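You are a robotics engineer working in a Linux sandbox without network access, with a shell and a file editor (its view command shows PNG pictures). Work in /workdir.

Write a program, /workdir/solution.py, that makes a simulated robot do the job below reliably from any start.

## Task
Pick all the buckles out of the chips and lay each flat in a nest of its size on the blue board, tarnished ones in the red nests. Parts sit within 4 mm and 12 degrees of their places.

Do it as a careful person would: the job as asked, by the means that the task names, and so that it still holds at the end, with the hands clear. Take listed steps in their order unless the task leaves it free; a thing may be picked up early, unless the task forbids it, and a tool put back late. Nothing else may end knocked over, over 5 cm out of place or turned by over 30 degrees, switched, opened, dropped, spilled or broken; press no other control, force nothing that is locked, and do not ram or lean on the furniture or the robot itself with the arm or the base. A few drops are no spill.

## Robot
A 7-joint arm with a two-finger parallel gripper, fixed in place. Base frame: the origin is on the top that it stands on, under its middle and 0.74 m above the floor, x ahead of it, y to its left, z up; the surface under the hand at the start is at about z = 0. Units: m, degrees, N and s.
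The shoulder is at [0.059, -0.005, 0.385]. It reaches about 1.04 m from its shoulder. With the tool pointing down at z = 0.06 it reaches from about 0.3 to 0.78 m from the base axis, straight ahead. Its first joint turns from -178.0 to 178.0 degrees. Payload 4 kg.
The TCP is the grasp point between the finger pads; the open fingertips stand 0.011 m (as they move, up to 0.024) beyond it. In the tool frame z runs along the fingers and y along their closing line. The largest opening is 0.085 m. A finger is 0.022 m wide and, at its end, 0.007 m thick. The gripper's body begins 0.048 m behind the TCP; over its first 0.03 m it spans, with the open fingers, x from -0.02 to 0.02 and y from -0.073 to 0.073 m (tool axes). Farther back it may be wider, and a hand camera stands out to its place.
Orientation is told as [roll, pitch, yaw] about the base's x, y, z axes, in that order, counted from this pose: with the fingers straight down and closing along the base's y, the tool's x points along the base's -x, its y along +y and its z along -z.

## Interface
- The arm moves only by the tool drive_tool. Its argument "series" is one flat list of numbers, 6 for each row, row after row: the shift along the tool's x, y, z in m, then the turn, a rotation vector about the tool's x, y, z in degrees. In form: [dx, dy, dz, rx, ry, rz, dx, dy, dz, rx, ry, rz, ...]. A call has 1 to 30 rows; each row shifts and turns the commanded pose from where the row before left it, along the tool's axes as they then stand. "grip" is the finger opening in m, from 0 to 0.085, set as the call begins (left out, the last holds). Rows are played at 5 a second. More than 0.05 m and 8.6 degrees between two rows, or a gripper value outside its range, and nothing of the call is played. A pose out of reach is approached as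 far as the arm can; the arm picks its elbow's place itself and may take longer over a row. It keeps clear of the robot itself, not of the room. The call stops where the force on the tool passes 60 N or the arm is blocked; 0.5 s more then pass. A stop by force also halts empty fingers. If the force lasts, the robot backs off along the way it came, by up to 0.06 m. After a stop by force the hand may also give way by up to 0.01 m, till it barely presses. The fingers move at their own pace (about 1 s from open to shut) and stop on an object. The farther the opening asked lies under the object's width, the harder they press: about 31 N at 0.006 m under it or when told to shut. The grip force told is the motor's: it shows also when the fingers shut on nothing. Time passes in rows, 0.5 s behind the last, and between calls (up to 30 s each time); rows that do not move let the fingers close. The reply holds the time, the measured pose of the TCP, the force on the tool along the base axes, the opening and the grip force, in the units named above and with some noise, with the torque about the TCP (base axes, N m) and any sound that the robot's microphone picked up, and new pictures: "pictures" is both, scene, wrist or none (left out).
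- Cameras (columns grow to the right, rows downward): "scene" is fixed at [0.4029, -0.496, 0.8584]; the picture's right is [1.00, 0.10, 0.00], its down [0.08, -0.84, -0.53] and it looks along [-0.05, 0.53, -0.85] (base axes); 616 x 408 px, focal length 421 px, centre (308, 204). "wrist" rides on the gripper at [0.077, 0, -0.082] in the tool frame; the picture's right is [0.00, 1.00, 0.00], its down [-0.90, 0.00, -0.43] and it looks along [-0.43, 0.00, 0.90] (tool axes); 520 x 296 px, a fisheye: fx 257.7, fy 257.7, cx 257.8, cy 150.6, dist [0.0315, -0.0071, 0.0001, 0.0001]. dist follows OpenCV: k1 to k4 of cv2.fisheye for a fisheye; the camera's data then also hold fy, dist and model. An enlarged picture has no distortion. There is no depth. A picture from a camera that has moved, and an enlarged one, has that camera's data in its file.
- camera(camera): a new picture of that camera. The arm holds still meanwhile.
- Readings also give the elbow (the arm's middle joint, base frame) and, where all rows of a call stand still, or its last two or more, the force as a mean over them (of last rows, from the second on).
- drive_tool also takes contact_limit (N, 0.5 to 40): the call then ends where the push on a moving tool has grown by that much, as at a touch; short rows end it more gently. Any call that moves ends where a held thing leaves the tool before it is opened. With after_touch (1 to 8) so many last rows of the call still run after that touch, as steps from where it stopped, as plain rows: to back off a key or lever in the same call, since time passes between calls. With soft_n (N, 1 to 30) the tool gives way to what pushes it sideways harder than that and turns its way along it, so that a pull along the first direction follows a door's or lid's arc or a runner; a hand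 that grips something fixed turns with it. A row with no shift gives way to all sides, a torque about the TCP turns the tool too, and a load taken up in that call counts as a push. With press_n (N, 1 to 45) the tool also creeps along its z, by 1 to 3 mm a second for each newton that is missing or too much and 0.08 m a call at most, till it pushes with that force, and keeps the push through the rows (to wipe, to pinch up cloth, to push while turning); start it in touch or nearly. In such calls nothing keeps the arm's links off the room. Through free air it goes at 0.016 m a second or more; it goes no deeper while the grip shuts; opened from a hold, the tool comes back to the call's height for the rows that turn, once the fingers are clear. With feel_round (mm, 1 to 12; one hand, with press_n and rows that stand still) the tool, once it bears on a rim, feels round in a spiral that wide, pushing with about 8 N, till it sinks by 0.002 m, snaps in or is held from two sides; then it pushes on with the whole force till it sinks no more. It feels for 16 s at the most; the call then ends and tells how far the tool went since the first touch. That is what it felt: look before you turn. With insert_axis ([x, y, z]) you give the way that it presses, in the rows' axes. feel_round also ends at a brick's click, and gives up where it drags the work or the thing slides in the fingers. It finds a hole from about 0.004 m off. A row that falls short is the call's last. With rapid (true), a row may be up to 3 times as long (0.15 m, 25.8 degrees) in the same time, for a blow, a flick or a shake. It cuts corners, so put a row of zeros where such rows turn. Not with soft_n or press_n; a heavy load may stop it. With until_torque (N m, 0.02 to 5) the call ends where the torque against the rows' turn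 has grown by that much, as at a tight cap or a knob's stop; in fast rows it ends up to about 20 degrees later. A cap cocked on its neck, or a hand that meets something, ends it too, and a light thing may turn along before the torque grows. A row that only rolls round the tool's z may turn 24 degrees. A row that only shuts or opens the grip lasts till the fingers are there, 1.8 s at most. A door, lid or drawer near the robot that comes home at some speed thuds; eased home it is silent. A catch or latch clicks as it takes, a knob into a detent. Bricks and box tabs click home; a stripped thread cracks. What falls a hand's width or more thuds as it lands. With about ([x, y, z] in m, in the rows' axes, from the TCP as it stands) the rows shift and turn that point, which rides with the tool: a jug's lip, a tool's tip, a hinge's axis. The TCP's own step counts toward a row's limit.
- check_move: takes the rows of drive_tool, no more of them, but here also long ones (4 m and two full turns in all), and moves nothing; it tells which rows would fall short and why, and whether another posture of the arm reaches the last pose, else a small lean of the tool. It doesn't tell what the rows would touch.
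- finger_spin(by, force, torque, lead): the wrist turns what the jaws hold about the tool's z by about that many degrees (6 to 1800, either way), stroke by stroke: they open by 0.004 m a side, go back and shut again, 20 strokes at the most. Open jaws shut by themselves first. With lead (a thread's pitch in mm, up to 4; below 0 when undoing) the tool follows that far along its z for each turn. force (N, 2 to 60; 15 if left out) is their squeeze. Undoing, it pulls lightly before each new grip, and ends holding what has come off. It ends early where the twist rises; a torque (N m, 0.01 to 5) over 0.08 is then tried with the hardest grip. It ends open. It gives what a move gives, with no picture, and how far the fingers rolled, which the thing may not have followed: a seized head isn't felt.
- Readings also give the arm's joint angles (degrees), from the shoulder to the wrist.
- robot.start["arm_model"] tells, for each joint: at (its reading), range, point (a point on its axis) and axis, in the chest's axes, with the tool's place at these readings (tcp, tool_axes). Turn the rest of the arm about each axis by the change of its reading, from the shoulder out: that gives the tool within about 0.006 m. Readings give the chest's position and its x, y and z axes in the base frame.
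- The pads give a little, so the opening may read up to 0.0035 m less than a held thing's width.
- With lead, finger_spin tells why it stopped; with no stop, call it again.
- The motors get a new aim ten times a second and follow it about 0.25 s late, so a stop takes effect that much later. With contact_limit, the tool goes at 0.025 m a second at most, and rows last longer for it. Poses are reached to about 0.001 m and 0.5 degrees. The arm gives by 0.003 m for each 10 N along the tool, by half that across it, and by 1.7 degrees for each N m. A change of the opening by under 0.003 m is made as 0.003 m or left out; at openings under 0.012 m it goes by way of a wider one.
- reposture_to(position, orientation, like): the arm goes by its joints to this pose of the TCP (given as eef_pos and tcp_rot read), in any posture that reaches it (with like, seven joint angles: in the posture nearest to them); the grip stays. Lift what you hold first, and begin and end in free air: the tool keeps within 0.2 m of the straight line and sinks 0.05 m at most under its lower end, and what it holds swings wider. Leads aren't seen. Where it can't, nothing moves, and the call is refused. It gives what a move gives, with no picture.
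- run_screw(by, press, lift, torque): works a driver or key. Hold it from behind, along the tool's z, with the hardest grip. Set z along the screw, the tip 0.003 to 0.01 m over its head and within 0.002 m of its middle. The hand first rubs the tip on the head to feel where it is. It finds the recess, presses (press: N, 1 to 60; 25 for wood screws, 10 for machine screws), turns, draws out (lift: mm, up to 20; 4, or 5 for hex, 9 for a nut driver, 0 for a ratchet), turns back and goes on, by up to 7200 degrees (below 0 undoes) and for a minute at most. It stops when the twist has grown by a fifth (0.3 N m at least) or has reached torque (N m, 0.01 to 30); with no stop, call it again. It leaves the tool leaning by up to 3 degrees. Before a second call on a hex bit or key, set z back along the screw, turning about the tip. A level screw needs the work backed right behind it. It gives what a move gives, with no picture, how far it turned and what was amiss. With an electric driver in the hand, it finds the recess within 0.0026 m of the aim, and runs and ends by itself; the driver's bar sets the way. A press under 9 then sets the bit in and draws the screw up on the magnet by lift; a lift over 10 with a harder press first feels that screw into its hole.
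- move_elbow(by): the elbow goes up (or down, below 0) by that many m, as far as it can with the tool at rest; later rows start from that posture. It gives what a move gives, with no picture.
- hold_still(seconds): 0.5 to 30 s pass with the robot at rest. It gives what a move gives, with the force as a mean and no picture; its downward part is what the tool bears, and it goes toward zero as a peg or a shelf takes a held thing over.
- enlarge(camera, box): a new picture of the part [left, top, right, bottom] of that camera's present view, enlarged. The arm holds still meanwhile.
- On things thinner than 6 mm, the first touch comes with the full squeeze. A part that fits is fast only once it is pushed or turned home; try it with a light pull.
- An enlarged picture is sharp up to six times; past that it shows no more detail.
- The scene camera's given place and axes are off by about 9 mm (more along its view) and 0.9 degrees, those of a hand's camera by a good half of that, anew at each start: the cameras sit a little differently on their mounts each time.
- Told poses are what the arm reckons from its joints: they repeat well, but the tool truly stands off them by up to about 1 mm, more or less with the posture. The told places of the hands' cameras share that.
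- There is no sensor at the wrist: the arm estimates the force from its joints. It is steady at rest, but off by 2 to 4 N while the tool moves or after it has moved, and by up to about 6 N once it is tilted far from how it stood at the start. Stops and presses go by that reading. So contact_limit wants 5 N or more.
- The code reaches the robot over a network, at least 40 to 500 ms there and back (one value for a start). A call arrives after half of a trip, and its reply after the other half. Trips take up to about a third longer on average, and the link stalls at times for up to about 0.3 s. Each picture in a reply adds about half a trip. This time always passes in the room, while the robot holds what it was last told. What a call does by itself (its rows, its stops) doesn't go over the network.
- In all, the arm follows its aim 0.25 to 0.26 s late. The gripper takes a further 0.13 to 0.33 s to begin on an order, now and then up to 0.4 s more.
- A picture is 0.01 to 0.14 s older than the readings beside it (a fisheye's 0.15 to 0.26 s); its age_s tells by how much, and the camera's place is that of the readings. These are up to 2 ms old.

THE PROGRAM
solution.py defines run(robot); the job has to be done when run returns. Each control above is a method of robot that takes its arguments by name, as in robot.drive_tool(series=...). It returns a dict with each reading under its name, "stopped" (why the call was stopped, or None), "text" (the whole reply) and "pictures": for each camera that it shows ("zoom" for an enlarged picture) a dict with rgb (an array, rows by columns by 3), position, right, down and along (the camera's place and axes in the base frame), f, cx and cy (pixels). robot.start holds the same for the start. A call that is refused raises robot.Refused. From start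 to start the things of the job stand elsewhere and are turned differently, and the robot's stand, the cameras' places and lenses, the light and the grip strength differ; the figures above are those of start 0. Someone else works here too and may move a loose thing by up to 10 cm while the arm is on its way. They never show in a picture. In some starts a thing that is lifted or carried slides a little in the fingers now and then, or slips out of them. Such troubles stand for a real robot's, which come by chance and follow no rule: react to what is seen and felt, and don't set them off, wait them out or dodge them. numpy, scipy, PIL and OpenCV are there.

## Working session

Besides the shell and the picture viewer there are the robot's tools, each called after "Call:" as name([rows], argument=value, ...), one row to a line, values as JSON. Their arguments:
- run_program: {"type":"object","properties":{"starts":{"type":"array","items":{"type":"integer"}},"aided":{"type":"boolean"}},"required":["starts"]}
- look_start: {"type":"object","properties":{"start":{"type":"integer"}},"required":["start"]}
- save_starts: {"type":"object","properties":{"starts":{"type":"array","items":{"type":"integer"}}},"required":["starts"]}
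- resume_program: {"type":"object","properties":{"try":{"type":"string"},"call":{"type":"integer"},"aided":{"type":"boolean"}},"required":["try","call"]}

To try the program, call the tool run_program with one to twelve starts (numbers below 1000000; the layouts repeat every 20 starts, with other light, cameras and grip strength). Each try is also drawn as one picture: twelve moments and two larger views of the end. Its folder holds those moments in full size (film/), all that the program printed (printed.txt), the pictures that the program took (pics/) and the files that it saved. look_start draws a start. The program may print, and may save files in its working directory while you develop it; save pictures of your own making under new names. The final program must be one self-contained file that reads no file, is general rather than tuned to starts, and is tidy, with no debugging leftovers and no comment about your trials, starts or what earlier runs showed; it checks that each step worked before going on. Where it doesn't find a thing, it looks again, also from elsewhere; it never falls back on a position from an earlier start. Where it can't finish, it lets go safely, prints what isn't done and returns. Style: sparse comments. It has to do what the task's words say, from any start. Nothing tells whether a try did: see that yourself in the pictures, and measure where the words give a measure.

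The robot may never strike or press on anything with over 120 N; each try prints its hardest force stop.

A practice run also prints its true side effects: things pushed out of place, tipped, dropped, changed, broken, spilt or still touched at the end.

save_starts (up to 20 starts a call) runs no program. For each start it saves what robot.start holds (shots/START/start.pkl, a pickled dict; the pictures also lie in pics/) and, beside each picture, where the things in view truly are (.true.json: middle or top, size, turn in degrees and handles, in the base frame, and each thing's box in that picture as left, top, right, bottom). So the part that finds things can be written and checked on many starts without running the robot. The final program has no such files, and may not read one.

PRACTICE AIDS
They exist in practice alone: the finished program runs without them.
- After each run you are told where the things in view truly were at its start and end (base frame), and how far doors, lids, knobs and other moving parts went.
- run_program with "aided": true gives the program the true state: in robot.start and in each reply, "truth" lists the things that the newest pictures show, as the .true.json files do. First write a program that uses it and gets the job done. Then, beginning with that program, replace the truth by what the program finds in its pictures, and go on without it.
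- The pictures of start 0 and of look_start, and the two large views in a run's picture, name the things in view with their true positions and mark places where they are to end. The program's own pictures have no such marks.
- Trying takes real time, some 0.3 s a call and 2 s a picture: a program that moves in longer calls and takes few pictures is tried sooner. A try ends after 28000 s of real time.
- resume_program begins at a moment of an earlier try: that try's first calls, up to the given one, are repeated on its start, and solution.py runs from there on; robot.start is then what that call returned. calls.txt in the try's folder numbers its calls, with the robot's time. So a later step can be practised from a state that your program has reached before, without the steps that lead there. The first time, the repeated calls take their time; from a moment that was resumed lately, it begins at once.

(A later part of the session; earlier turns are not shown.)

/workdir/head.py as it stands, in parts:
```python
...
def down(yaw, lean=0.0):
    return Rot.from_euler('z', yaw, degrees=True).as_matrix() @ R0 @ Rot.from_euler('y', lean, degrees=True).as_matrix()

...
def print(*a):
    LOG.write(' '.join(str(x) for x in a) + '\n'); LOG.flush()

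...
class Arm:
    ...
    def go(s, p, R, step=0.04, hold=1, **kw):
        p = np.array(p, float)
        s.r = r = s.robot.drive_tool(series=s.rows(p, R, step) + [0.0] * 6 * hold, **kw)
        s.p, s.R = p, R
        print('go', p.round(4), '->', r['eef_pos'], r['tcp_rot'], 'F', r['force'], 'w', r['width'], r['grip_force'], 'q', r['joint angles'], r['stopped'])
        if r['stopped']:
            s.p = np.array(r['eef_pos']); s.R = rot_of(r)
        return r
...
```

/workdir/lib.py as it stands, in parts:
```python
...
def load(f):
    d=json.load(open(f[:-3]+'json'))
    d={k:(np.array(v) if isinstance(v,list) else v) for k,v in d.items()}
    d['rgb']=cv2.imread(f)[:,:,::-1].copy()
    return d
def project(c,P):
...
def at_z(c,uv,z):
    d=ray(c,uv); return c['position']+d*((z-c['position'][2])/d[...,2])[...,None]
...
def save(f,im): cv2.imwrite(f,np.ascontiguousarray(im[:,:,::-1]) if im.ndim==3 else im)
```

View /workdir/v/a.png

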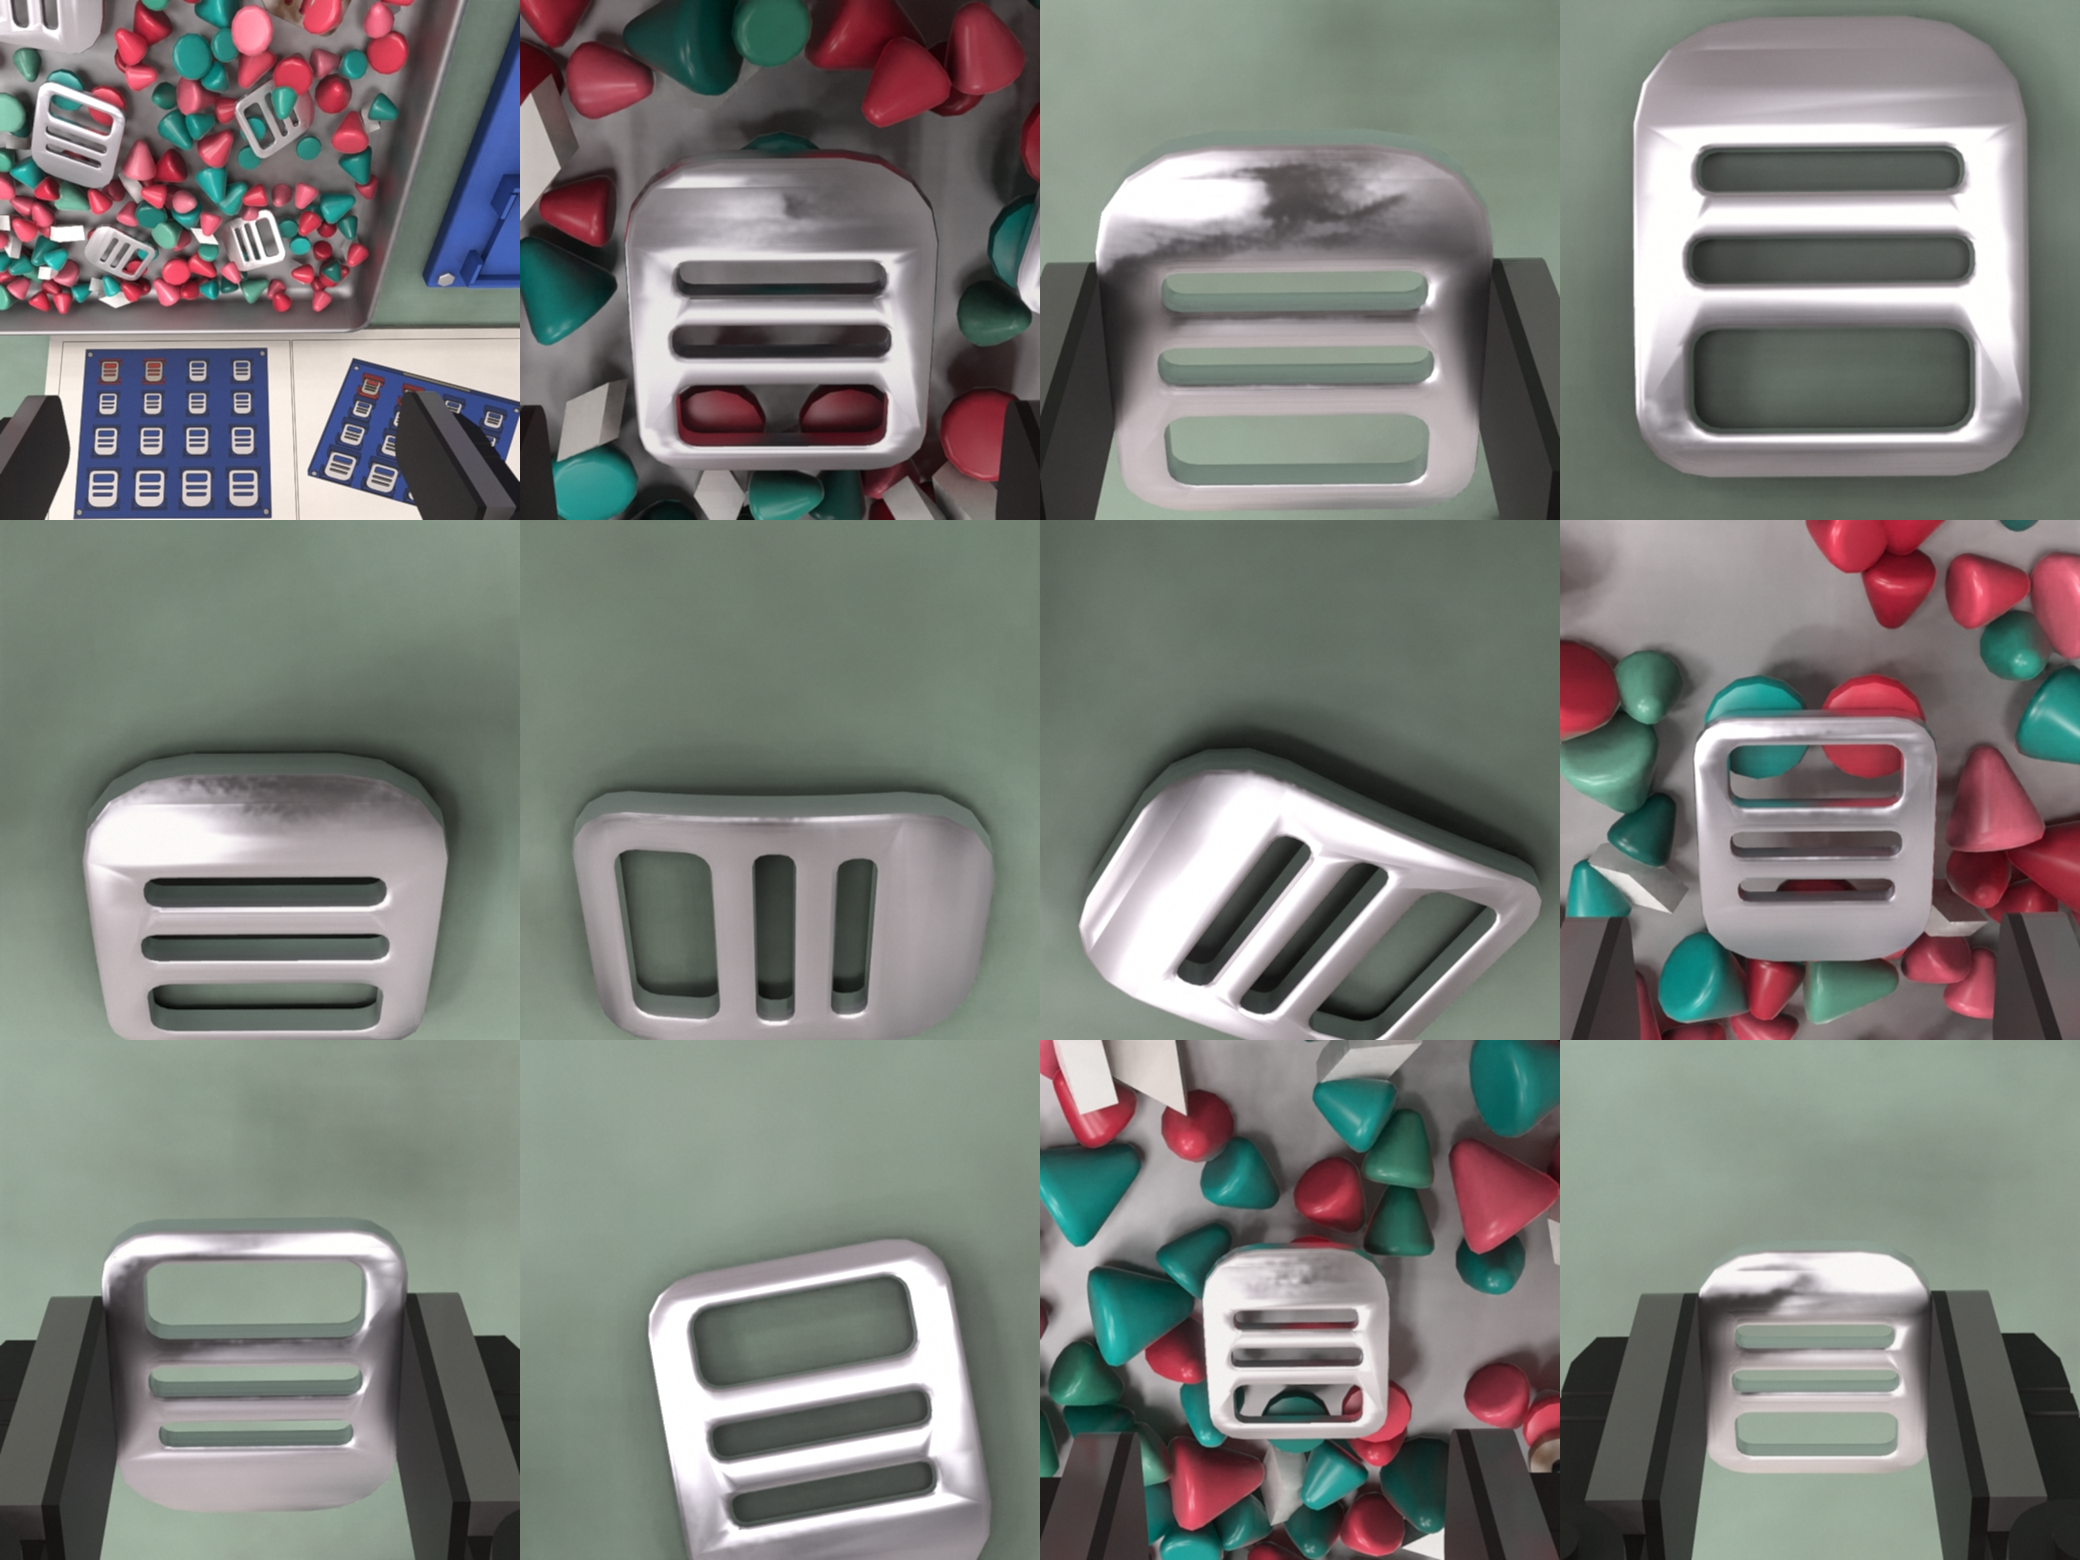

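```bash
cd /workdir; cat head.py > solution.py; cat >> solution.py <<'EOF'
import re
def run(robot):
    a = Arm(robot)
    a.go([0.40, 0.0, 0.3], down(0, 10), grip=0.028)
    a.go([0.30, 0.08, 0.12], down(0, 45), hold=3)
    def probe(p0, p1, R):
        keep = a.p, a.R
        rows = a.rows(p0, R, 1.0)
        a.p, a.R = np.array(p0, float), R
        rows += a.rows(p1, R, 1.0)
        a.p, a.R = keep
        t = robot.check_move(series=rows)['text']
        m = re.search(r'\(row (\d+): (.*?); short by ([\d.]+) m', t)
        if not m: return 'free'
        d = np.array(p0) - p1; q = p1 + d / np.linalg.norm(d) * float(m.group(3))
        return (q.round(4).tolist(), '' if 'body' in m.group(2) else m.group(2), '' if int(m.group(1)) == len(rows) // 6 else 'early')
    for z in np.arange(0.02, 0.135, 0.004):
        print(90, probe([0.25, 0.12, z], [0.04, 0.12, z], down(0, 90)))
    for th in (20, 35, 50, 60, 70):
        for z in (0.03, 0.036, 0.042, 0.048):
            print(th, probe([0.25, 0.14, z], [0.06, 0.14, z], down(0, th)))
    for x in (0.06, 0.09):
        print('up', probe([x, 0.14, 0.0], [x, 0.14, 0.07], down(0, 90)))
    print('top', probe([0.11, 0.17, 0.2], [0.11, 0.17, 0.08], down(0, 45)))
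    print('top', probe([0.11, 0.17, 0.2], [0.11, 0.17, 0.08], down(0, 60)))
    for y in np.arange(0.2, 0.31, 0.006):
        print('side', probe([0.25, y, 0.036], [0.06, y, 0.036], down(0, 60)))
EOF
```

```text
(no output)
```

Call:
run_program(starts=[9], aided=true)

```text
start 9: the program ran to its end; ended at 23 s after 74 calls; force stops 0; side effects: none; picture: runs/006_start9/film.png
truly, at the start (base frame, m): small buckle middle [0.477, 0.04, 0.017], turned -172.0 degrees; small buckle middle [0.415, 0.091, 0.017], turned -99.0 degrees; tarnished buckle middle [0.538, -0.009, 0.015], turned -20.0 degrees; tarnished buckle middle [0.336, 0.009, 0.017], turned -163.0 degrees; small buckle middle [0.593, -0.076, 0.017], turned -91.0 degrees; small buckle middle [0.445, -0.11, 0.017], turned 112.0 degrees; small buckle middle [0.507, -0.067, 0.016], turned 70.0 degrees; small buckle middle [0.37, 0.064, 0.016], turned 44.0 degrees; medium buckle middle [0.339, -0.098, 0.022], turned 137.0 degrees; medium buckle middle [0.468, -0.209, 0.022], turned -101.0 degrees; medium buckle middle [0.432, -0.012, 0.022], turned -68.0 degrees; medium buckle middle [0.284, -0.039, 0.022], turned -159.0 degrees; large buckle middle [0.51, -0.173, 0.023], turned 31.0 degrees; large buckle middle [0.393, -0.056, 0.023], turned 34.0 degrees; large buckle middle [0.559, -0.132, 0.023], turned 49.0 degrees; large buckle middle [0.41, -0.16, 0.023], turned 33.0 degrees
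truly, at the end (base frame, m): small buckle middle [0.477, 0.04, 0.017], turned -172.0 degrees; small buckle middle [0.415, 0.091, 0.017], turned -99.0 degrees; tarnished buckle middle [0.538, -0.009, 0.015], turned -20.0 degrees; tarnished buckle middle [0.336, 0.009, 0.017], turned -163.0 degrees; small buckle middle [0.593, -0.076, 0.017], turned -91.0 degrees; small buckle middle [0.445, -0.11, 0.017], turned 112.0 degrees; small buckle middle [0.507, -0.067, 0.016], turned 70.0 degrees; small buckle middle [0.37, 0.064, 0.016], turned 44.0 degrees; medium buckle middle [0.339, -0.098, 0.022], turned 137.0 degrees; medium buckle middle [0.468, -0.209, 0.022], turned -101.0 degrees; medium buckle middle [0.432, -0.012, 0.022], turned -68.0 degrees; medium buckle middle [0.284, -0.039, 0.022], turned -159.0 degrees; large buckle middle [0.51, -0.173, 0.023], turned 31.0 degrees; large buckle middle [0.393, -0.056, 0.023], turned 34.0 degrees; large buckle middle [0.559, -0.132, 0.023], turned 49.0 degrees; large buckle middle [0.41, -0.16, 0.023], turned 33.0 degrees
```

```bash
cd /workdir; d=$(ls -d runs/* | tail -1); sed -e "s/, '', '')//" -e 's/(\[//' $d/log.txt | cut -c1-120 | tail -n +3 | paste - - -
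```

```text
90 0.081, 0.12, 0.02]	90 0.083, 0.12, 0.024]	90 0.083, 0.12, 0.028]
90 0.083, 0.12, 0.032]	90 0.083, 0.12, 0.036]	90 0.083, 0.12, 0.04]
90 0.083, 0.12, 0.044]	90 0.083, 0.12, 0.048]	90 0.083, 0.12, 0.052]
90 0.145, 0.12, 0.056]	90 0.146, 0.12, 0.06]	90 0.146, 0.12, 0.064]
90 0.146, 0.12, 0.068]	90 0.146, 0.12, 0.072]	90 0.146, 0.12, 0.076]
90 0.146, 0.12, 0.08]	90 0.146, 0.12, 0.084]	90 0.146, 0.12, 0.088]
90 0.146, 0.12, 0.092]	90 0.146, 0.12, 0.096]	90 0.146, 0.12, 0.1]
90 0.146, 0.12, 0.104]	90 0.146, 0.12, 0.108]	90 0.146, 0.12, 0.112]
90 0.106, 0.12, 0.116]	90 0.085, 0.12, 0.12]	90 free
90 free	90 free	20 0.136, 0.14, 0.03], 'joint 4 at its end (1 is at the shoulder)', '')
20 0.138, 0.14, 0.036], 'joint 4 at its end (1 is at the shoulder)', '')	20 0.14, 0.14, 0.042], 'joint 4 at its end (1 is at the shoulder)', '')	20 0.142, 0.14, 0.048], 'joint 4 at its end (1 is at the shoulder)', '')
35 0.113, 0.14, 0.03]	35 0.116, 0.14, 0.036]	35 0.121, 0.14, 0.042]
35 0.124, 0.14, 0.048]	50 0.103, 0.14, 0.03]	50 0.106, 0.14, 0.036]
50 0.113, 0.14, 0.042]	50 0.118, 0.14, 0.048]	60 0.091, 0.14, 0.03]
60 0.097, 0.14, 0.036]	60 0.106, 0.14, 0.042]	60 0.113, 0.14, 0.048]
70 0.073, 0.14, 0.03]	70 0.087, 0.14, 0.036]	70 0.094, 0.14, 0.042]
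70 0.109, 0.14, 0.048]	up 0.06, 0.14, 0.047]	up 0.09, 0.14, 0.053]
top 0.11, 0.17, 0.13]	top 0.11, 0.17, 0.126]	side 0.097, 0.2, 0.036]
side 0.097, 0.206, 0.036]	side 0.097, 0.212, 0.036]	side 0.097, 0.218, 0.036]
side 0.097, 0.224, 0.036]	side 0.097, 0.23, 0.036]	side 0.096, 0.236, 0.036]
side 0.094, 0.242, 0.036]	side 0.093, 0.248, 0.036]	side 0.093, 0.254, 0.036]
side 0.093, 0.26, 0.036]	side 0.093, 0.266, 0.036]	side 0.087, 0.272, 0.036]
side 0.076, 0.278, 0.036]	side free	side free
side free	side free	side free
```

```bash
cd /workdir; cat > fitboard.py <<'EOF'
from lib import *
from scipy.optimize import least_squares
from scipy.spatial.transform import Rotation as Rot
from scipy.ndimage import map_coordinates
D='runs/003_start8/pics/'
C=[load(D+f'{k:03d}_zoom.png') for k in (5,7,10,13,17,26)]
for c in C:
    c['g']=cv2.GaussianBlur(np.log(c['rgb'].astype(np.float32).sum(2)+10),(0,0),0.7)
    c['ok']=cv2.erode(((c['rgb'].max(2).astype(int)-c['rgb'].min(2))>0.35*c['rgb'].max(2)).astype(np.uint8),np.ones((3,3)))
P=dict(u0=33.5,v0=315,a=-45,pitch=72,r0=-88.5,r1=-38,r2=17,r3=86.5,H=22.7,B=9.5,P=16,t=2,w=3.6,ch=3,
  Wo0=18.2,Wo1=21.6,Wo2=26.5,Lo0=21.2,Lo1=24.9,Lo2=30.5,G0=9,G1=11.2,G2=14.5,Wp0=10.5,Wp1=14,Wp2=19,wl=3.6,tl=2,
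  mx=0,my=0,mz=0,ra=0,rb=0,rc=0)
K=list(P)
def model(p):
    S=[];boxes=[]
    for r in range(4):
        s=max(0,r-1); Wo,Lo,G,Wp=(p[k+str(s)] for k in('Wo','Lo','G','Wp')); H,B,Pz=p['H'],p['B'],p['P']
        for col in range(4):
            o=np.array([(col-1.5)*p['pitch'],p['r%d'%r],0])
            boxes.append((o+[-Wp,-Lo+1,0],o+[Wp,Lo-1,Pz]))
            for sy in(-1,1):
                boxes.append((o+[-Wo,sy*Lo,0],o+[Wo,sy*(Lo-p['tl']),H])); boxes.append((o+[-Wo,sy*Lo,0],o+[Wo,sy*(Lo-p['wl']),H-p['ch']]))
                for cls,y,z,hw in((0,Lo,H,Wo),(1,Lo-p['tl'],H,Wp),(2,Lo-p['wl'],H-p['ch'],Wp),(2,Lo,B,Wo),(2,Lo-p['wl'],Pz,Wp)):
                    S.append((o+[-hw*.9,sy*y,z],o+[hw*.9,sy*y,z],cls,8))
                for sx in(-1,1):
                    boxes.append((o+[sx*Wo,sy*G,0],o+[sx*(Wo-p['t']),sy*Lo,H]));boxes.append((o+[sx*Wo,sy*G,0],o+[sx*(Wo-p['w']),sy*Lo,H-p['ch']]))
                    for cls,x,z in((0,Wo,H),(1,Wo-p['t'],H),(2,Wo-p['w'],H-p['ch']),(2,Wo-p['w'],B),(2,Wo,B)):
                        S.append((o+[sx*x,sy*(G+1),z],o+[sx*x,sy*(Lo-4.5),z],cls,3))
                    S.append((o+[sx*(Wo-.6),sy*G,H],o+[sx*(Wo-1.4),sy*G,H],1,2))
                    S.append((o+[sx*(Wo-.6),sy*G,B],o+[sx*(Wo-3),sy*G,B],2,2))
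                S.append((o+[sy*Wp,-G,Pz],o+[sy*Wp,G,Pz],1,6))
    pts=np.vstack([np.linspace(a,b,n) for a,b,c,n in S]); tan=np.vstack([np.tile((b-a)/np.linalg.norm(b-a),(n,1)) for a,b,c,n in S]); cls=np.hstack([[c]*n for a,b,c,n in S])
    return pts,tan,cls,boxes
def world(p,X): return ((X+[p['u0'],p['v0'],0])*1e-3)@Rot.from_euler('z',p['a'],degrees=True).as_matrix().T
def cam(p,c):
    A=np.array([c['right'],c['down'],c['along']]).T
    A2=A@Rot.from_rotvec(np.radians([p['ra'],p['rb'],p['rc']])).as_matrix()
    return dict(c,position=c['position']+A@np.array([p['mx'],p['my'],p['mz']])*1e-3,right=A2[:,0],down=A2[:,1],along=A2[:,2])
def visible(p,c,X,boxes):
    e=Rot.from_euler('z',-p['a'],degrees=True).apply(c['position'])*1e3-[p['u0'],p['v0'],0]
    d=e-X; d/=np.linalg.norm(d,axis=1)[:,None]; vis=np.ones(len(X),bool)
    for a,b in boxes:
        lo,hi=np.minimum(a,b)+.15,np.maximum(a,b)-.15
        t1,t2=(lo-X)/d,(hi-X)/d; tn=np.minimum(t1,t2).max(1); tf=np.maximum(t1,t2).min(1)
        vis&=~((tf>tn)&(tf>0))
    return vis
# manual seeds: (view, col,row,sx,sy,pixel)
seeds=[(1,3,2,1,-1,(105.8,271.3)),(1,3,2,-1,-1,(253.3,270.8)),(1,3,2,1,1,(107.3,441.3)),(1,3,2,-1,1,(254.3,440.3)),(3,3,2,1,-1,(111.3,259.8)),(3,3,2,-1,-1,(326.3,258.3)),(3,3,2,1,1,(133.8,449.3)),(3,3,2,-1,1,(317.8,448.3)),
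(1,3,1,-1,1,(240.8,230.3)),(3,3,1,-1,1,(310.8,200.3)),(1,3,3,1,-1,(90.3,491.3)),(3,3,3,-1,-1,(335.3,493.8)),(1,2,2,1,-1,(348.8,269.8)),(3,2,2,1,-1,(466.3,257.8)),
(0,3,0,1,-1,(98,78)),(0,0,0,-1,-1,(420,75)),(0,3,3,1,1,(90,371)),(0,0,3,-1,-1,(433,292)),(2,2,3,1,-1,(1259-1040,224)),(2,2,3,-1,1,(1443-1040,431)),(5,3,0,1,-1,(1068-1040,649-520)),(5,1,2,-1,1,(1421-1040,935-520)),
(4,3,2,1,1,(674-520,693-520)),(4,3,2,1,-1,(879-520,689-520)),(4,3,2,-1,-1,(871-520,857-520)),(4,3,2,-1,1,(689-520,859-520))]
def solve(f,keys):
    r=least_squares(lambda x:f({**P,**dict(zip(keys,x))}),[P[k] for k in keys],loss='soft_l1',f_scale=0.4); P.update(zip(keys,r.x)); return r.fun
def fs(p):
    out=[]
    for v,col,r,sx,sy,uv in seeds:
        s=max(0,r-1); X=np.array([(col-1.5)*p['pitch']+sx*p['Wo%d'%s],p['r%d'%r]+sy*p['Lo%d'%s],p['H']])
        out+=list(project(cam(p,C[v]),world(p,X))-uv)
    return np.array(out+[p[k]*0.05 for k in('mx','my','mz')])
r=solve(fs,['u0','v0','a','pitch','r0','r1','r2','H','mx','my','mz','ra','rb','rc','Wo1','Lo1','Wo2','Lo2']); print(np.abs(r).round(1)[:-3].reshape(-1,2).max(1))
for it,(rng,mc) in enumerate([(3,0),(2,0),(2.5,1),(2,1),(2.5,2),(2,2),(1.5,2),(1.5,2)]):
    X,T,cls,boxes=model(P); obs=[]
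    for c in C:
        cc=cam(P,c); uv=project(cc,world(P,X)); t=project(cc,world(P,X+T*.1))-uv; t/=np.linalg.norm(t,axis=1)[:,None]; n=t[:,::-1]*[1,-1]
        ok=(uv>5).all(1)&(uv<514).all(1)&(cls<=mc)&visible(P,cc,X,boxes); i=np.flatnonzero(ok); i=i[c['ok'][uv[i,1].astype(int),uv[i,0].astype(int)]>0]
        s=np.arange(-rng-.5,rng+.51,.25); q=uv[i,None]+s[:,None]*n[i,None]
        pr=map_coordinates(c['g'],[q[...,1],q[...,0]],order=3); g=np.abs(pr[:,4:]-pr[:,:-4]); k=g.argmax(1); good=(k>0)&(k<g.shape[1]-1)&(g.max(1)>0.025)
        obs.append((i[good],(uv[i]+s[2:-2][k][:,None]*n[i])[good],n[i][good]))
    def fe(p):
        W=world(p,model(p)[0]); return np.hstack([((project(cam(p,c),W[i])-q)*n).sum(1) for c,(i,q,n) in zip(C,obs)])
    keys=[k for k in K if k!='r3' and (mc>=1 or k[0] not in 'Gt' and k[:2]!='Wp' and k!='P') and (mc>=2 or k not in('B','w','wl','ch'))]
    r=solve(fe,keys); print(it,len(r),np.median(np.abs(r)).round(2))
print({k:round(float(v),2) for k,v in P.items()})
X,T,cls,boxes=model(P); ims=[]
for c in (C[1],C[3],C[4]):
    cc=cam(P,c); im=cv2.resize(c['rgb'],None,fx=2,fy=2,interpolation=cv2.INTER_CUBIC)
    for x,y in project(cc,world(P,X[visible(P,cc,X,boxes)])): cv2.circle(im,(int((x*2+.5)*16),int((y*2+.5)*16)),16,(255,255,0),-1,cv2.LINE_AA,4)
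    ims.append(im[300:950,150:750])
save('v/a.png',np.hstack(ims))
Rb=Rot.from_euler('z',-P['a'],degrees=True)
for v,uv in((0,(77,67)),(0,(445,381)),(0,(79,381)),(0,(82.5,75)),(1,(53,200)),(2,(300,456)),(5,(300,110)),(5,(15,126))): print(v,uv,(Rb.apply(at_z(cam(P,C[v]),np.array(uv,float),P['B']*1e-3))*1e3-[P['u0'],P['v0'],0]).round(1))
EOF
python3 fitboard.py
```

```text
[2.900e+00 1.200e+00 2.400e+00 2.300e+00 2.000e-01 5.000e-01 2.500e+00
 1.400e+00 4.200e+00 7.600e+00 4.600e+00 5.000e-01 2.200e+00 3.000e-01
 3.000e-01 1.040e+01 4.000e+00 1.240e+01 2.069e+02 2.064e+02 4.400e+00
 1.350e+01 7.600e+00 9.800e+00 1.600e+00 3.100e+00]
0 587 0.75
1 556 0.52
2 1578 0.66
3 1547 0.56
4 3233 0.87
5 3081 0.7
6 2747 0.54
7 2756 0.54
{'u0': 42.22, 'v0': 314.83, 'a': -42.79, 'pitch': 76.07, 'r0': -96.74, 'r1': -46.67, 'r2': 13.13, 'r3': 86.5, 'H': 23.06, 'B': 9.52, 'P': 15.9, 't': 2.0, 'w': 3.5, 'ch': 3.29, 'Wo0': 17.06, 'Wo1': 22.95, 'Wo2': 27.11, 'Lo0': 20.75, 'Lo1': 26.26, 'Lo2': 32.21, 'G0': 8.81, 'G1': 11.9, 'G2': 14.52, 'Wp0': 10.71, 'Wp1': 14.86, 'Wp2': 19.06, 'wl': 2.96, 'tl': 2.16, 'mx': -2.19, 'my': 1.44, 'mz': -9.82, 'ra': 0.5, 'rb': 0.27, 'rc': -1.46}
0 (77, 67) [ 154.6 -135.5    9.5]
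0 (445, 381) [-150.1  129.4    9.5]
0 (79, 381) [154.3 126.6   9.5]
0 (82.5, 75) [ 150.  -128.8    9.5]
1 (53, 200) [156.9 -37.1   9.5]
2 (300, 456) [-26.9 130.8   9.5]
5 (300, 110) [ -24.3 -136.6    9.5]
5 (15, 126) [ 151.9 -127.7    9.5]
```

View /workdir/v/a.png

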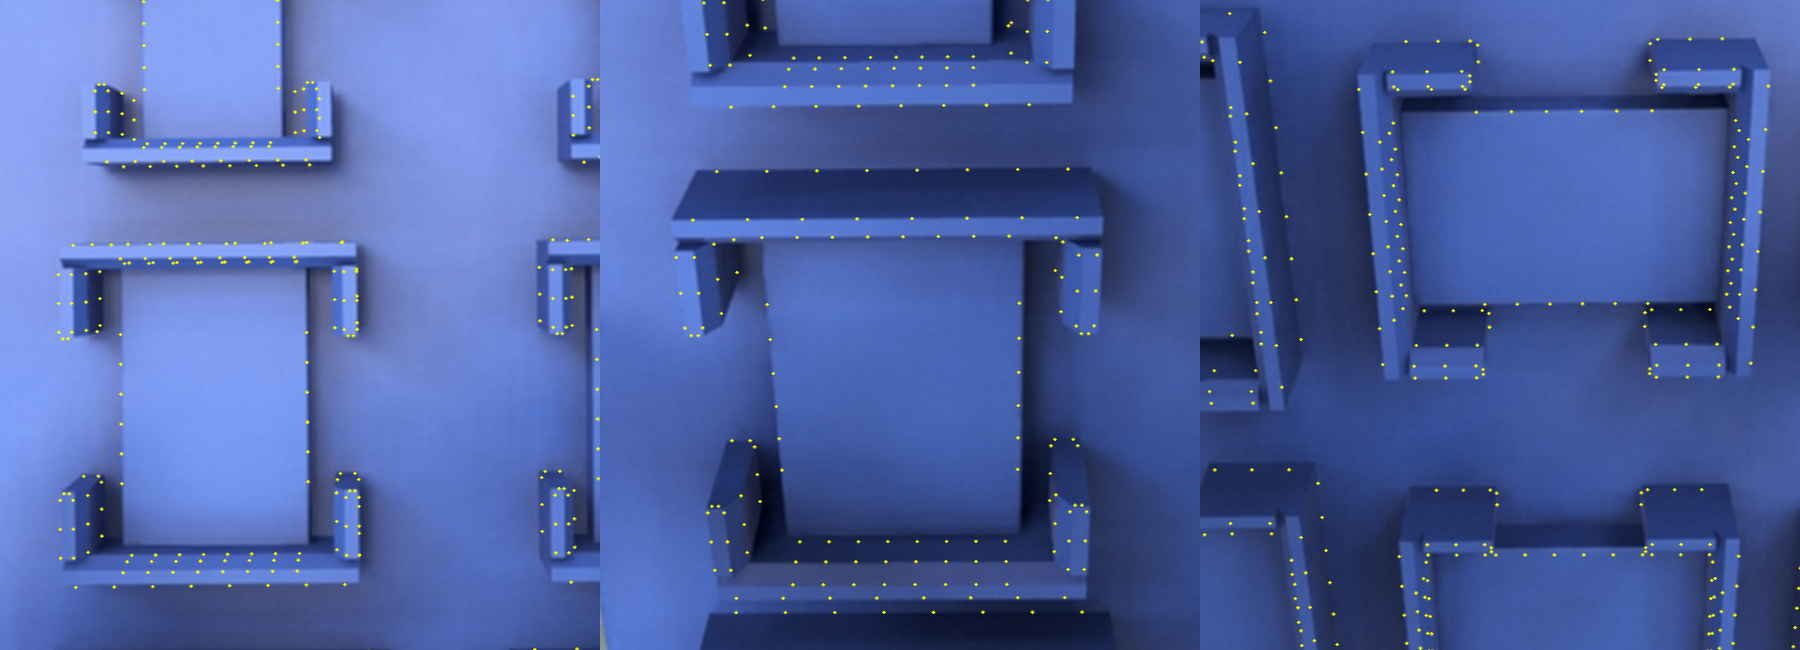

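```bash
cd /workdir; sed -i 's/(2,2,3,1,-1,/(2,1,3,1,-1,/; s/(2,2,3,-1,1,/(2,1,3,-1,1,/' fitboard.py; python3 fitboard.py
```

```text
[ 0.5  1.1  0.6  1.3  1.2  0.1  0.3  0.1  1.5  1.4  0.2  0.2  1.7  0.4
  0.6  0.5  2.1  0.4  0.1  0.1  1.6  9.4  0.3  2.5  9.3 10.4]
0 926 0.42
1 937 0.31
2 2400 0.4
3 2444 0.33
4 4315 0.52
5 4199 0.36
6 4331 0.31
7 4431 0.28
{'u0': 37.91, 'v0': 317.95, 'a': -44.74, 'pitch': 72.24, 'r0': -93.95, 'r1': -41.97, 'r2': 16.15, 'r3': 86.5, 'H': 24.24, 'B': 11.41, 'P': 16.32, 't': 2.19, 'w': 3.76, 'ch': 3.3, 'Wo0': 18.33, 'Wo1': 21.91, 'Wo2': 26.88, 'Lo0': 20.94, 'Lo1': 25.13, 'Lo2': 30.96, 'G0': 9.18, 'G1': 11.39, 'G2': 14.45, 'Wp0': 10.76, 'Wp1': 14.3, 'Wp2': 19.18, 'wl': 3.47, 'tl': 2.11, 'mx': -1.46, 'my': 3.32, 'mz': -3.02, 'ra': 0.15, 'rb': -0.37, 'rc': 0.36}
0 (77, 67) [ 147.4 -129.    11.4]
0 (445, 381) [-150.3  128.8   11.4]
0 (79, 381) [147.3 127.7  11.4]
0 (82.5, 75) [ 142.9 -122.4   11.4]
1 (53, 200) [149.8 -31.7  11.4]
2 (300, 456) [-33.7 128.9  11.4]
5 (300, 110) [ -26.1 -130.4   11.4]
5 (15, 126) [ 143.4 -122.6   11.4]
```

```bash
cd /workdir; grep -o 'stopped in row 16.*' runs/005_start8/log.txt; python3 -c "
import json,numpy as np
from scipy.spatial.transform import Rotation as Rot
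def L(s): 
    t=json.load(open(f'shots/{s}/pics/000_scene.true.json'))['things']; return np.array([x['centre'] for x in t])[[8,10,11,13,14,15]],np.array([x['yaw'] for x in t])[[8,10,11,13,14,15]]
b,yb=L(8); Rb=Rot.from_euler('z',45,degrees=True); b=Rb.apply(b)
for s in range(20):
    c,y=L(s); a=-45+np.round(np.median((y-yb+180)%360-180)); R=Rot.from_euler('z',a,degrees=True)
    off=np.median(c-R.apply(b),0)
    N=np.array([[u,v,0] for v in (0.2240,0.276) for u in (-0.0705,0.0018,0.074,0.1463)])
    if s in (0,1,2,3,4,15): print(s,a,off[:2].round(4),(1000*(R.apply(N)+off)[:,:2]).round(0).astype(int).tolist())
    else: print(s,a,off[:2].round(4))
"
```

```text
stopped in row 16: the force on the tool changed by as much as was asked; the commanded pose now lies on the row's line, as far along as the tool got
0 -45.0 [-0.071  0.   ] [[38, 208], [89, 157], [140, 106], [191, 55], [74, 245], [125, 194], [176, 143], [228, 92]]
1 -45.0 [0. 0.] [[109, 208], [160, 157], [211, 106], [262, 55], [145, 245], [196, 194], [247, 143], [299, 92]]
2 -45.0 [-0.106  0.106] [[3, 314], [54, 263], [105, 212], [156, 161], [39, 351], [90, 300], [141, 249], [193, 198]]
3 0.0 [ 0.0502 -0.0494] [[-20, 175], [52, 175], [124, 175], [197, 175], [-20, 227], [52, 227], [124, 227], [197, 227]]
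4 -45.0 [-0.071  0.071] [[38, 279], [89, 228], [140, 177], [191, 126], [74, 316], [125, 265], [176, 214], [228, 163]]
5 -45.0 [-0.071  0.071]
6 0.0 [ 0.05   -0.0498]
7 -45.0 [-0.071  0.071]
8 -45.0 [0. 0.]
9 -45.0 [-0.071  0.   ]
10 -45.0 [0. 0.]
11 -45.0 [0. 0.]
12 -45.0 [0. 0.]
13 -45.0 [-0.106  0.106]
14 -45.0 [-0.071  0.071]
15 -90.0 [0.0002 0.15  ] [[224, 220], [224, 148], [224, 76], [224, 4], [276, 220], [276, 148], [276, 76], [276, 4]]
16 0.0 [ 0.05   -0.0498]
17 -45.0 [-0.071  0.   ]
18 -45.0 [-0.  0.]
19 -45.0 [0. 0.]
```

```bash
cd /workdir; cat > fitbuckle.py <<'EOF'
from lib import *
from scipy.optimize import least_squares
from scipy.spatial.transform import Rotation as Rot
from scipy.ndimage import map_coordinates
D='runs/005_start8/pics/'
def cam(c):
    A=np.array([c['right'],c['down'],c['along']]).T
    A2=A@Rot.from_rotvec(np.radians([.15,-.37,.36])).as_matrix()
    return dict(c,position=c['position']+A@np.array([-1.46,3.32,-3.02])*1e-3,right=A2[:,0],down=A2[:,1],along=A2[:,2])
C=[cam(load(D+f'{k:03d}_zoom.png')) for k in (30,32,35,37)]
for c in C:
    r=c['rgb'].astype(np.float32)+5; c['g']=cv2.GaussianBlur(np.log(r[...,0]*r[...,2])-1.5*np.log(r[...,1]),(0,0),1.0)
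P=dict(a=22.2,b=26.2,rt=14,rl=7,w1=15.6,c1=8.8,h1=2.8,r1=2.6,w2=16.6,c2=-1.5,h2=3.0,r2=2.8,w3=16.2,c3=-15.3,h3=6.1,r3=3,z=4.5,k=1.5,k1=0,k4=0,x=353.3,y=-240.8,yaw=90)
for i in range(4):
    for k in 'xy': P[f'd{k}{i}']=0
def loop(a,y0,y1,r0,r1,sg):
    pts=[];nr=[]
    cs=[(a-r1,y1-r1,r1),(r1-a,y1-r1,r1),(r0-a,y0+r0,r0),(a-r0,y0+r0,r0)]
    for i,(cx,cy,r) in enumerate(cs):
        for t in np.radians(90*i+np.array([15,45,75])):
            pts.append((cx+r*np.cos(t),cy+r*np.sin(t)));nr.append((np.cos(t),np.sin(t)))
        t=np.radians(90*i+90);n=np.array([np.cos(t),np.sin(t)]);c2=cs[(i+1)%4]
        for f in np.linspace(.05,.95,10):
            pts.append((np.array([cx,cy])+r*n)*(1-f)+f*(np.array(c2[:2])+c2[2]*n));nr.append(n)
    return np.array(pts),np.array(nr)*sg
def model(p):
    L=[loop(p['a'],-p['b'],p['b'],p['rl'],p['rt'],1)]+[loop(p[f'w{i}'],p[f'c{i}']-p[f'h{i}'],p[f'c{i}']+p[f'h{i}'],p[f'r{i}'],p[f'r{i}'],-1) for i in(1,2,3)]
    X=np.vstack([l[0] for l in L]);N=np.vstack([l[1] for l in L]);y=X[:,1]/26.5
    return np.c_[X,p['z']+p['k']*y*y+p['k1']*y+p['k4']*y**4],np.c_[N,0*y]
def W(p,X,i): return (Rot.from_euler('z',p['yaw'],degrees=True).apply(X)+[p['x']+p[f'dx{i}'],p['y']+p[f'dy{i}'],0])*1e-3
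for it,rng in enumerate([16,12,8,8,6,5,4,4,3]):
    X,N=model(P);obs=[]
    for j,c in enumerate(C):
        uv=project(c,W(P,X,j));t=project(c,W(P,X+.1*np.cross([0,0,1],N),j))-uv;t/=np.linalg.norm(t,axis=1)[:,None];n=t[:,::-1]*[1,-1]
        n*=np.sign(((project(c,W(P,X+.1*N,j))-uv)*n).sum(1))[:,None]
        i=np.flatnonzero((uv>10).all(1)&(uv<510).all(1));s=np.arange(-rng-1,rng+1.1,.25);q=uv[i,None]+s[:,None]*n[i,None]
        pr=map_coordinates(c['g'],[q[...,1],q[...,0]],order=3);g=pr[:,:-8]-pr[:,8:];k=g.argmax(1);good=(k>0)&(k<g.shape[1]-1)&(g.max(1)>0.03)
        obs.append((i[good],(uv[i]+s[4:-4][k][:,None]*n[i])[good],n[i][good]))
    keys=[k for k in P if k[0]=='d' or k in('x','y','yaw')] if it<2 else [k for k in P if k!='k4']
    def f(x):
        p={**P,**dict(zip(keys,x))};X=model(p)[0]
        return np.hstack([((project(c,W(p,X[i],j))-q)*n).sum(1) for j,(c,(i,q,n)) in enumerate(zip(C,obs))]+[[3*p[k] for k in P if k[0]=='d']])
    r=least_squares(f,[P[k] for k in keys],loss='soft_l1');P.update(zip(keys,r.x));print(len(r.fun),np.median(abs(r.fun)).round(2))
print({k:round(float(v),2) for k,v in P.items()})
ims=[]
for j,c in enumerate(C):
    im=c['rgb'].copy()
    for x,y in project(c,W(P,model(P)[0],j)): cv2.circle(im,(int(x*16),int(y*16)),20,(255,0,0),-1,cv2.LINE_AA,4)
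    ims.append(im)
sheet=cv2.resize(load(D+'003_zoom.png')['rgb'][340:520,60:290],(664,520),interpolation=cv2.INTER_CUBIC)
save('v/a.png',np.hstack([ims[0],ims[2],sheet]))
EOF
python3 fitbuckle.py
```

```text
476 4.11
546 2.48
549 0.96
576 0.86
624 0.57
582 0.52
590 0.5
590 0.5
584 0.5
{'a': 21.92, 'b': 25.23, 'rt': 15.13, 'rl': 8.36, 'w1': 14.87, 'c1': 8.69, 'h1': 2.47, 'r1': 2.23, 'w2': 16.01, 'c2': -1.37, 'h2': 2.6, 'r2': 2.13, 'w3': 15.84, 'c3': -14.74, 'h3': 5.82, 'r3': 3.3, 'z': 7.1, 'k': 1.44, 'k1': 0.24, 'k4': 0.0, 'x': 354.11, 'y': -242.24, 'yaw': 90.07, 'dx0': 1.8, 'dy0': 0.59, 'dx1': -2.72, 'dy1': -0.41, 'dx2': 2.26, 'dy2': -2.03, 'dx3': -1.64, 'dy3': 0.66}
```

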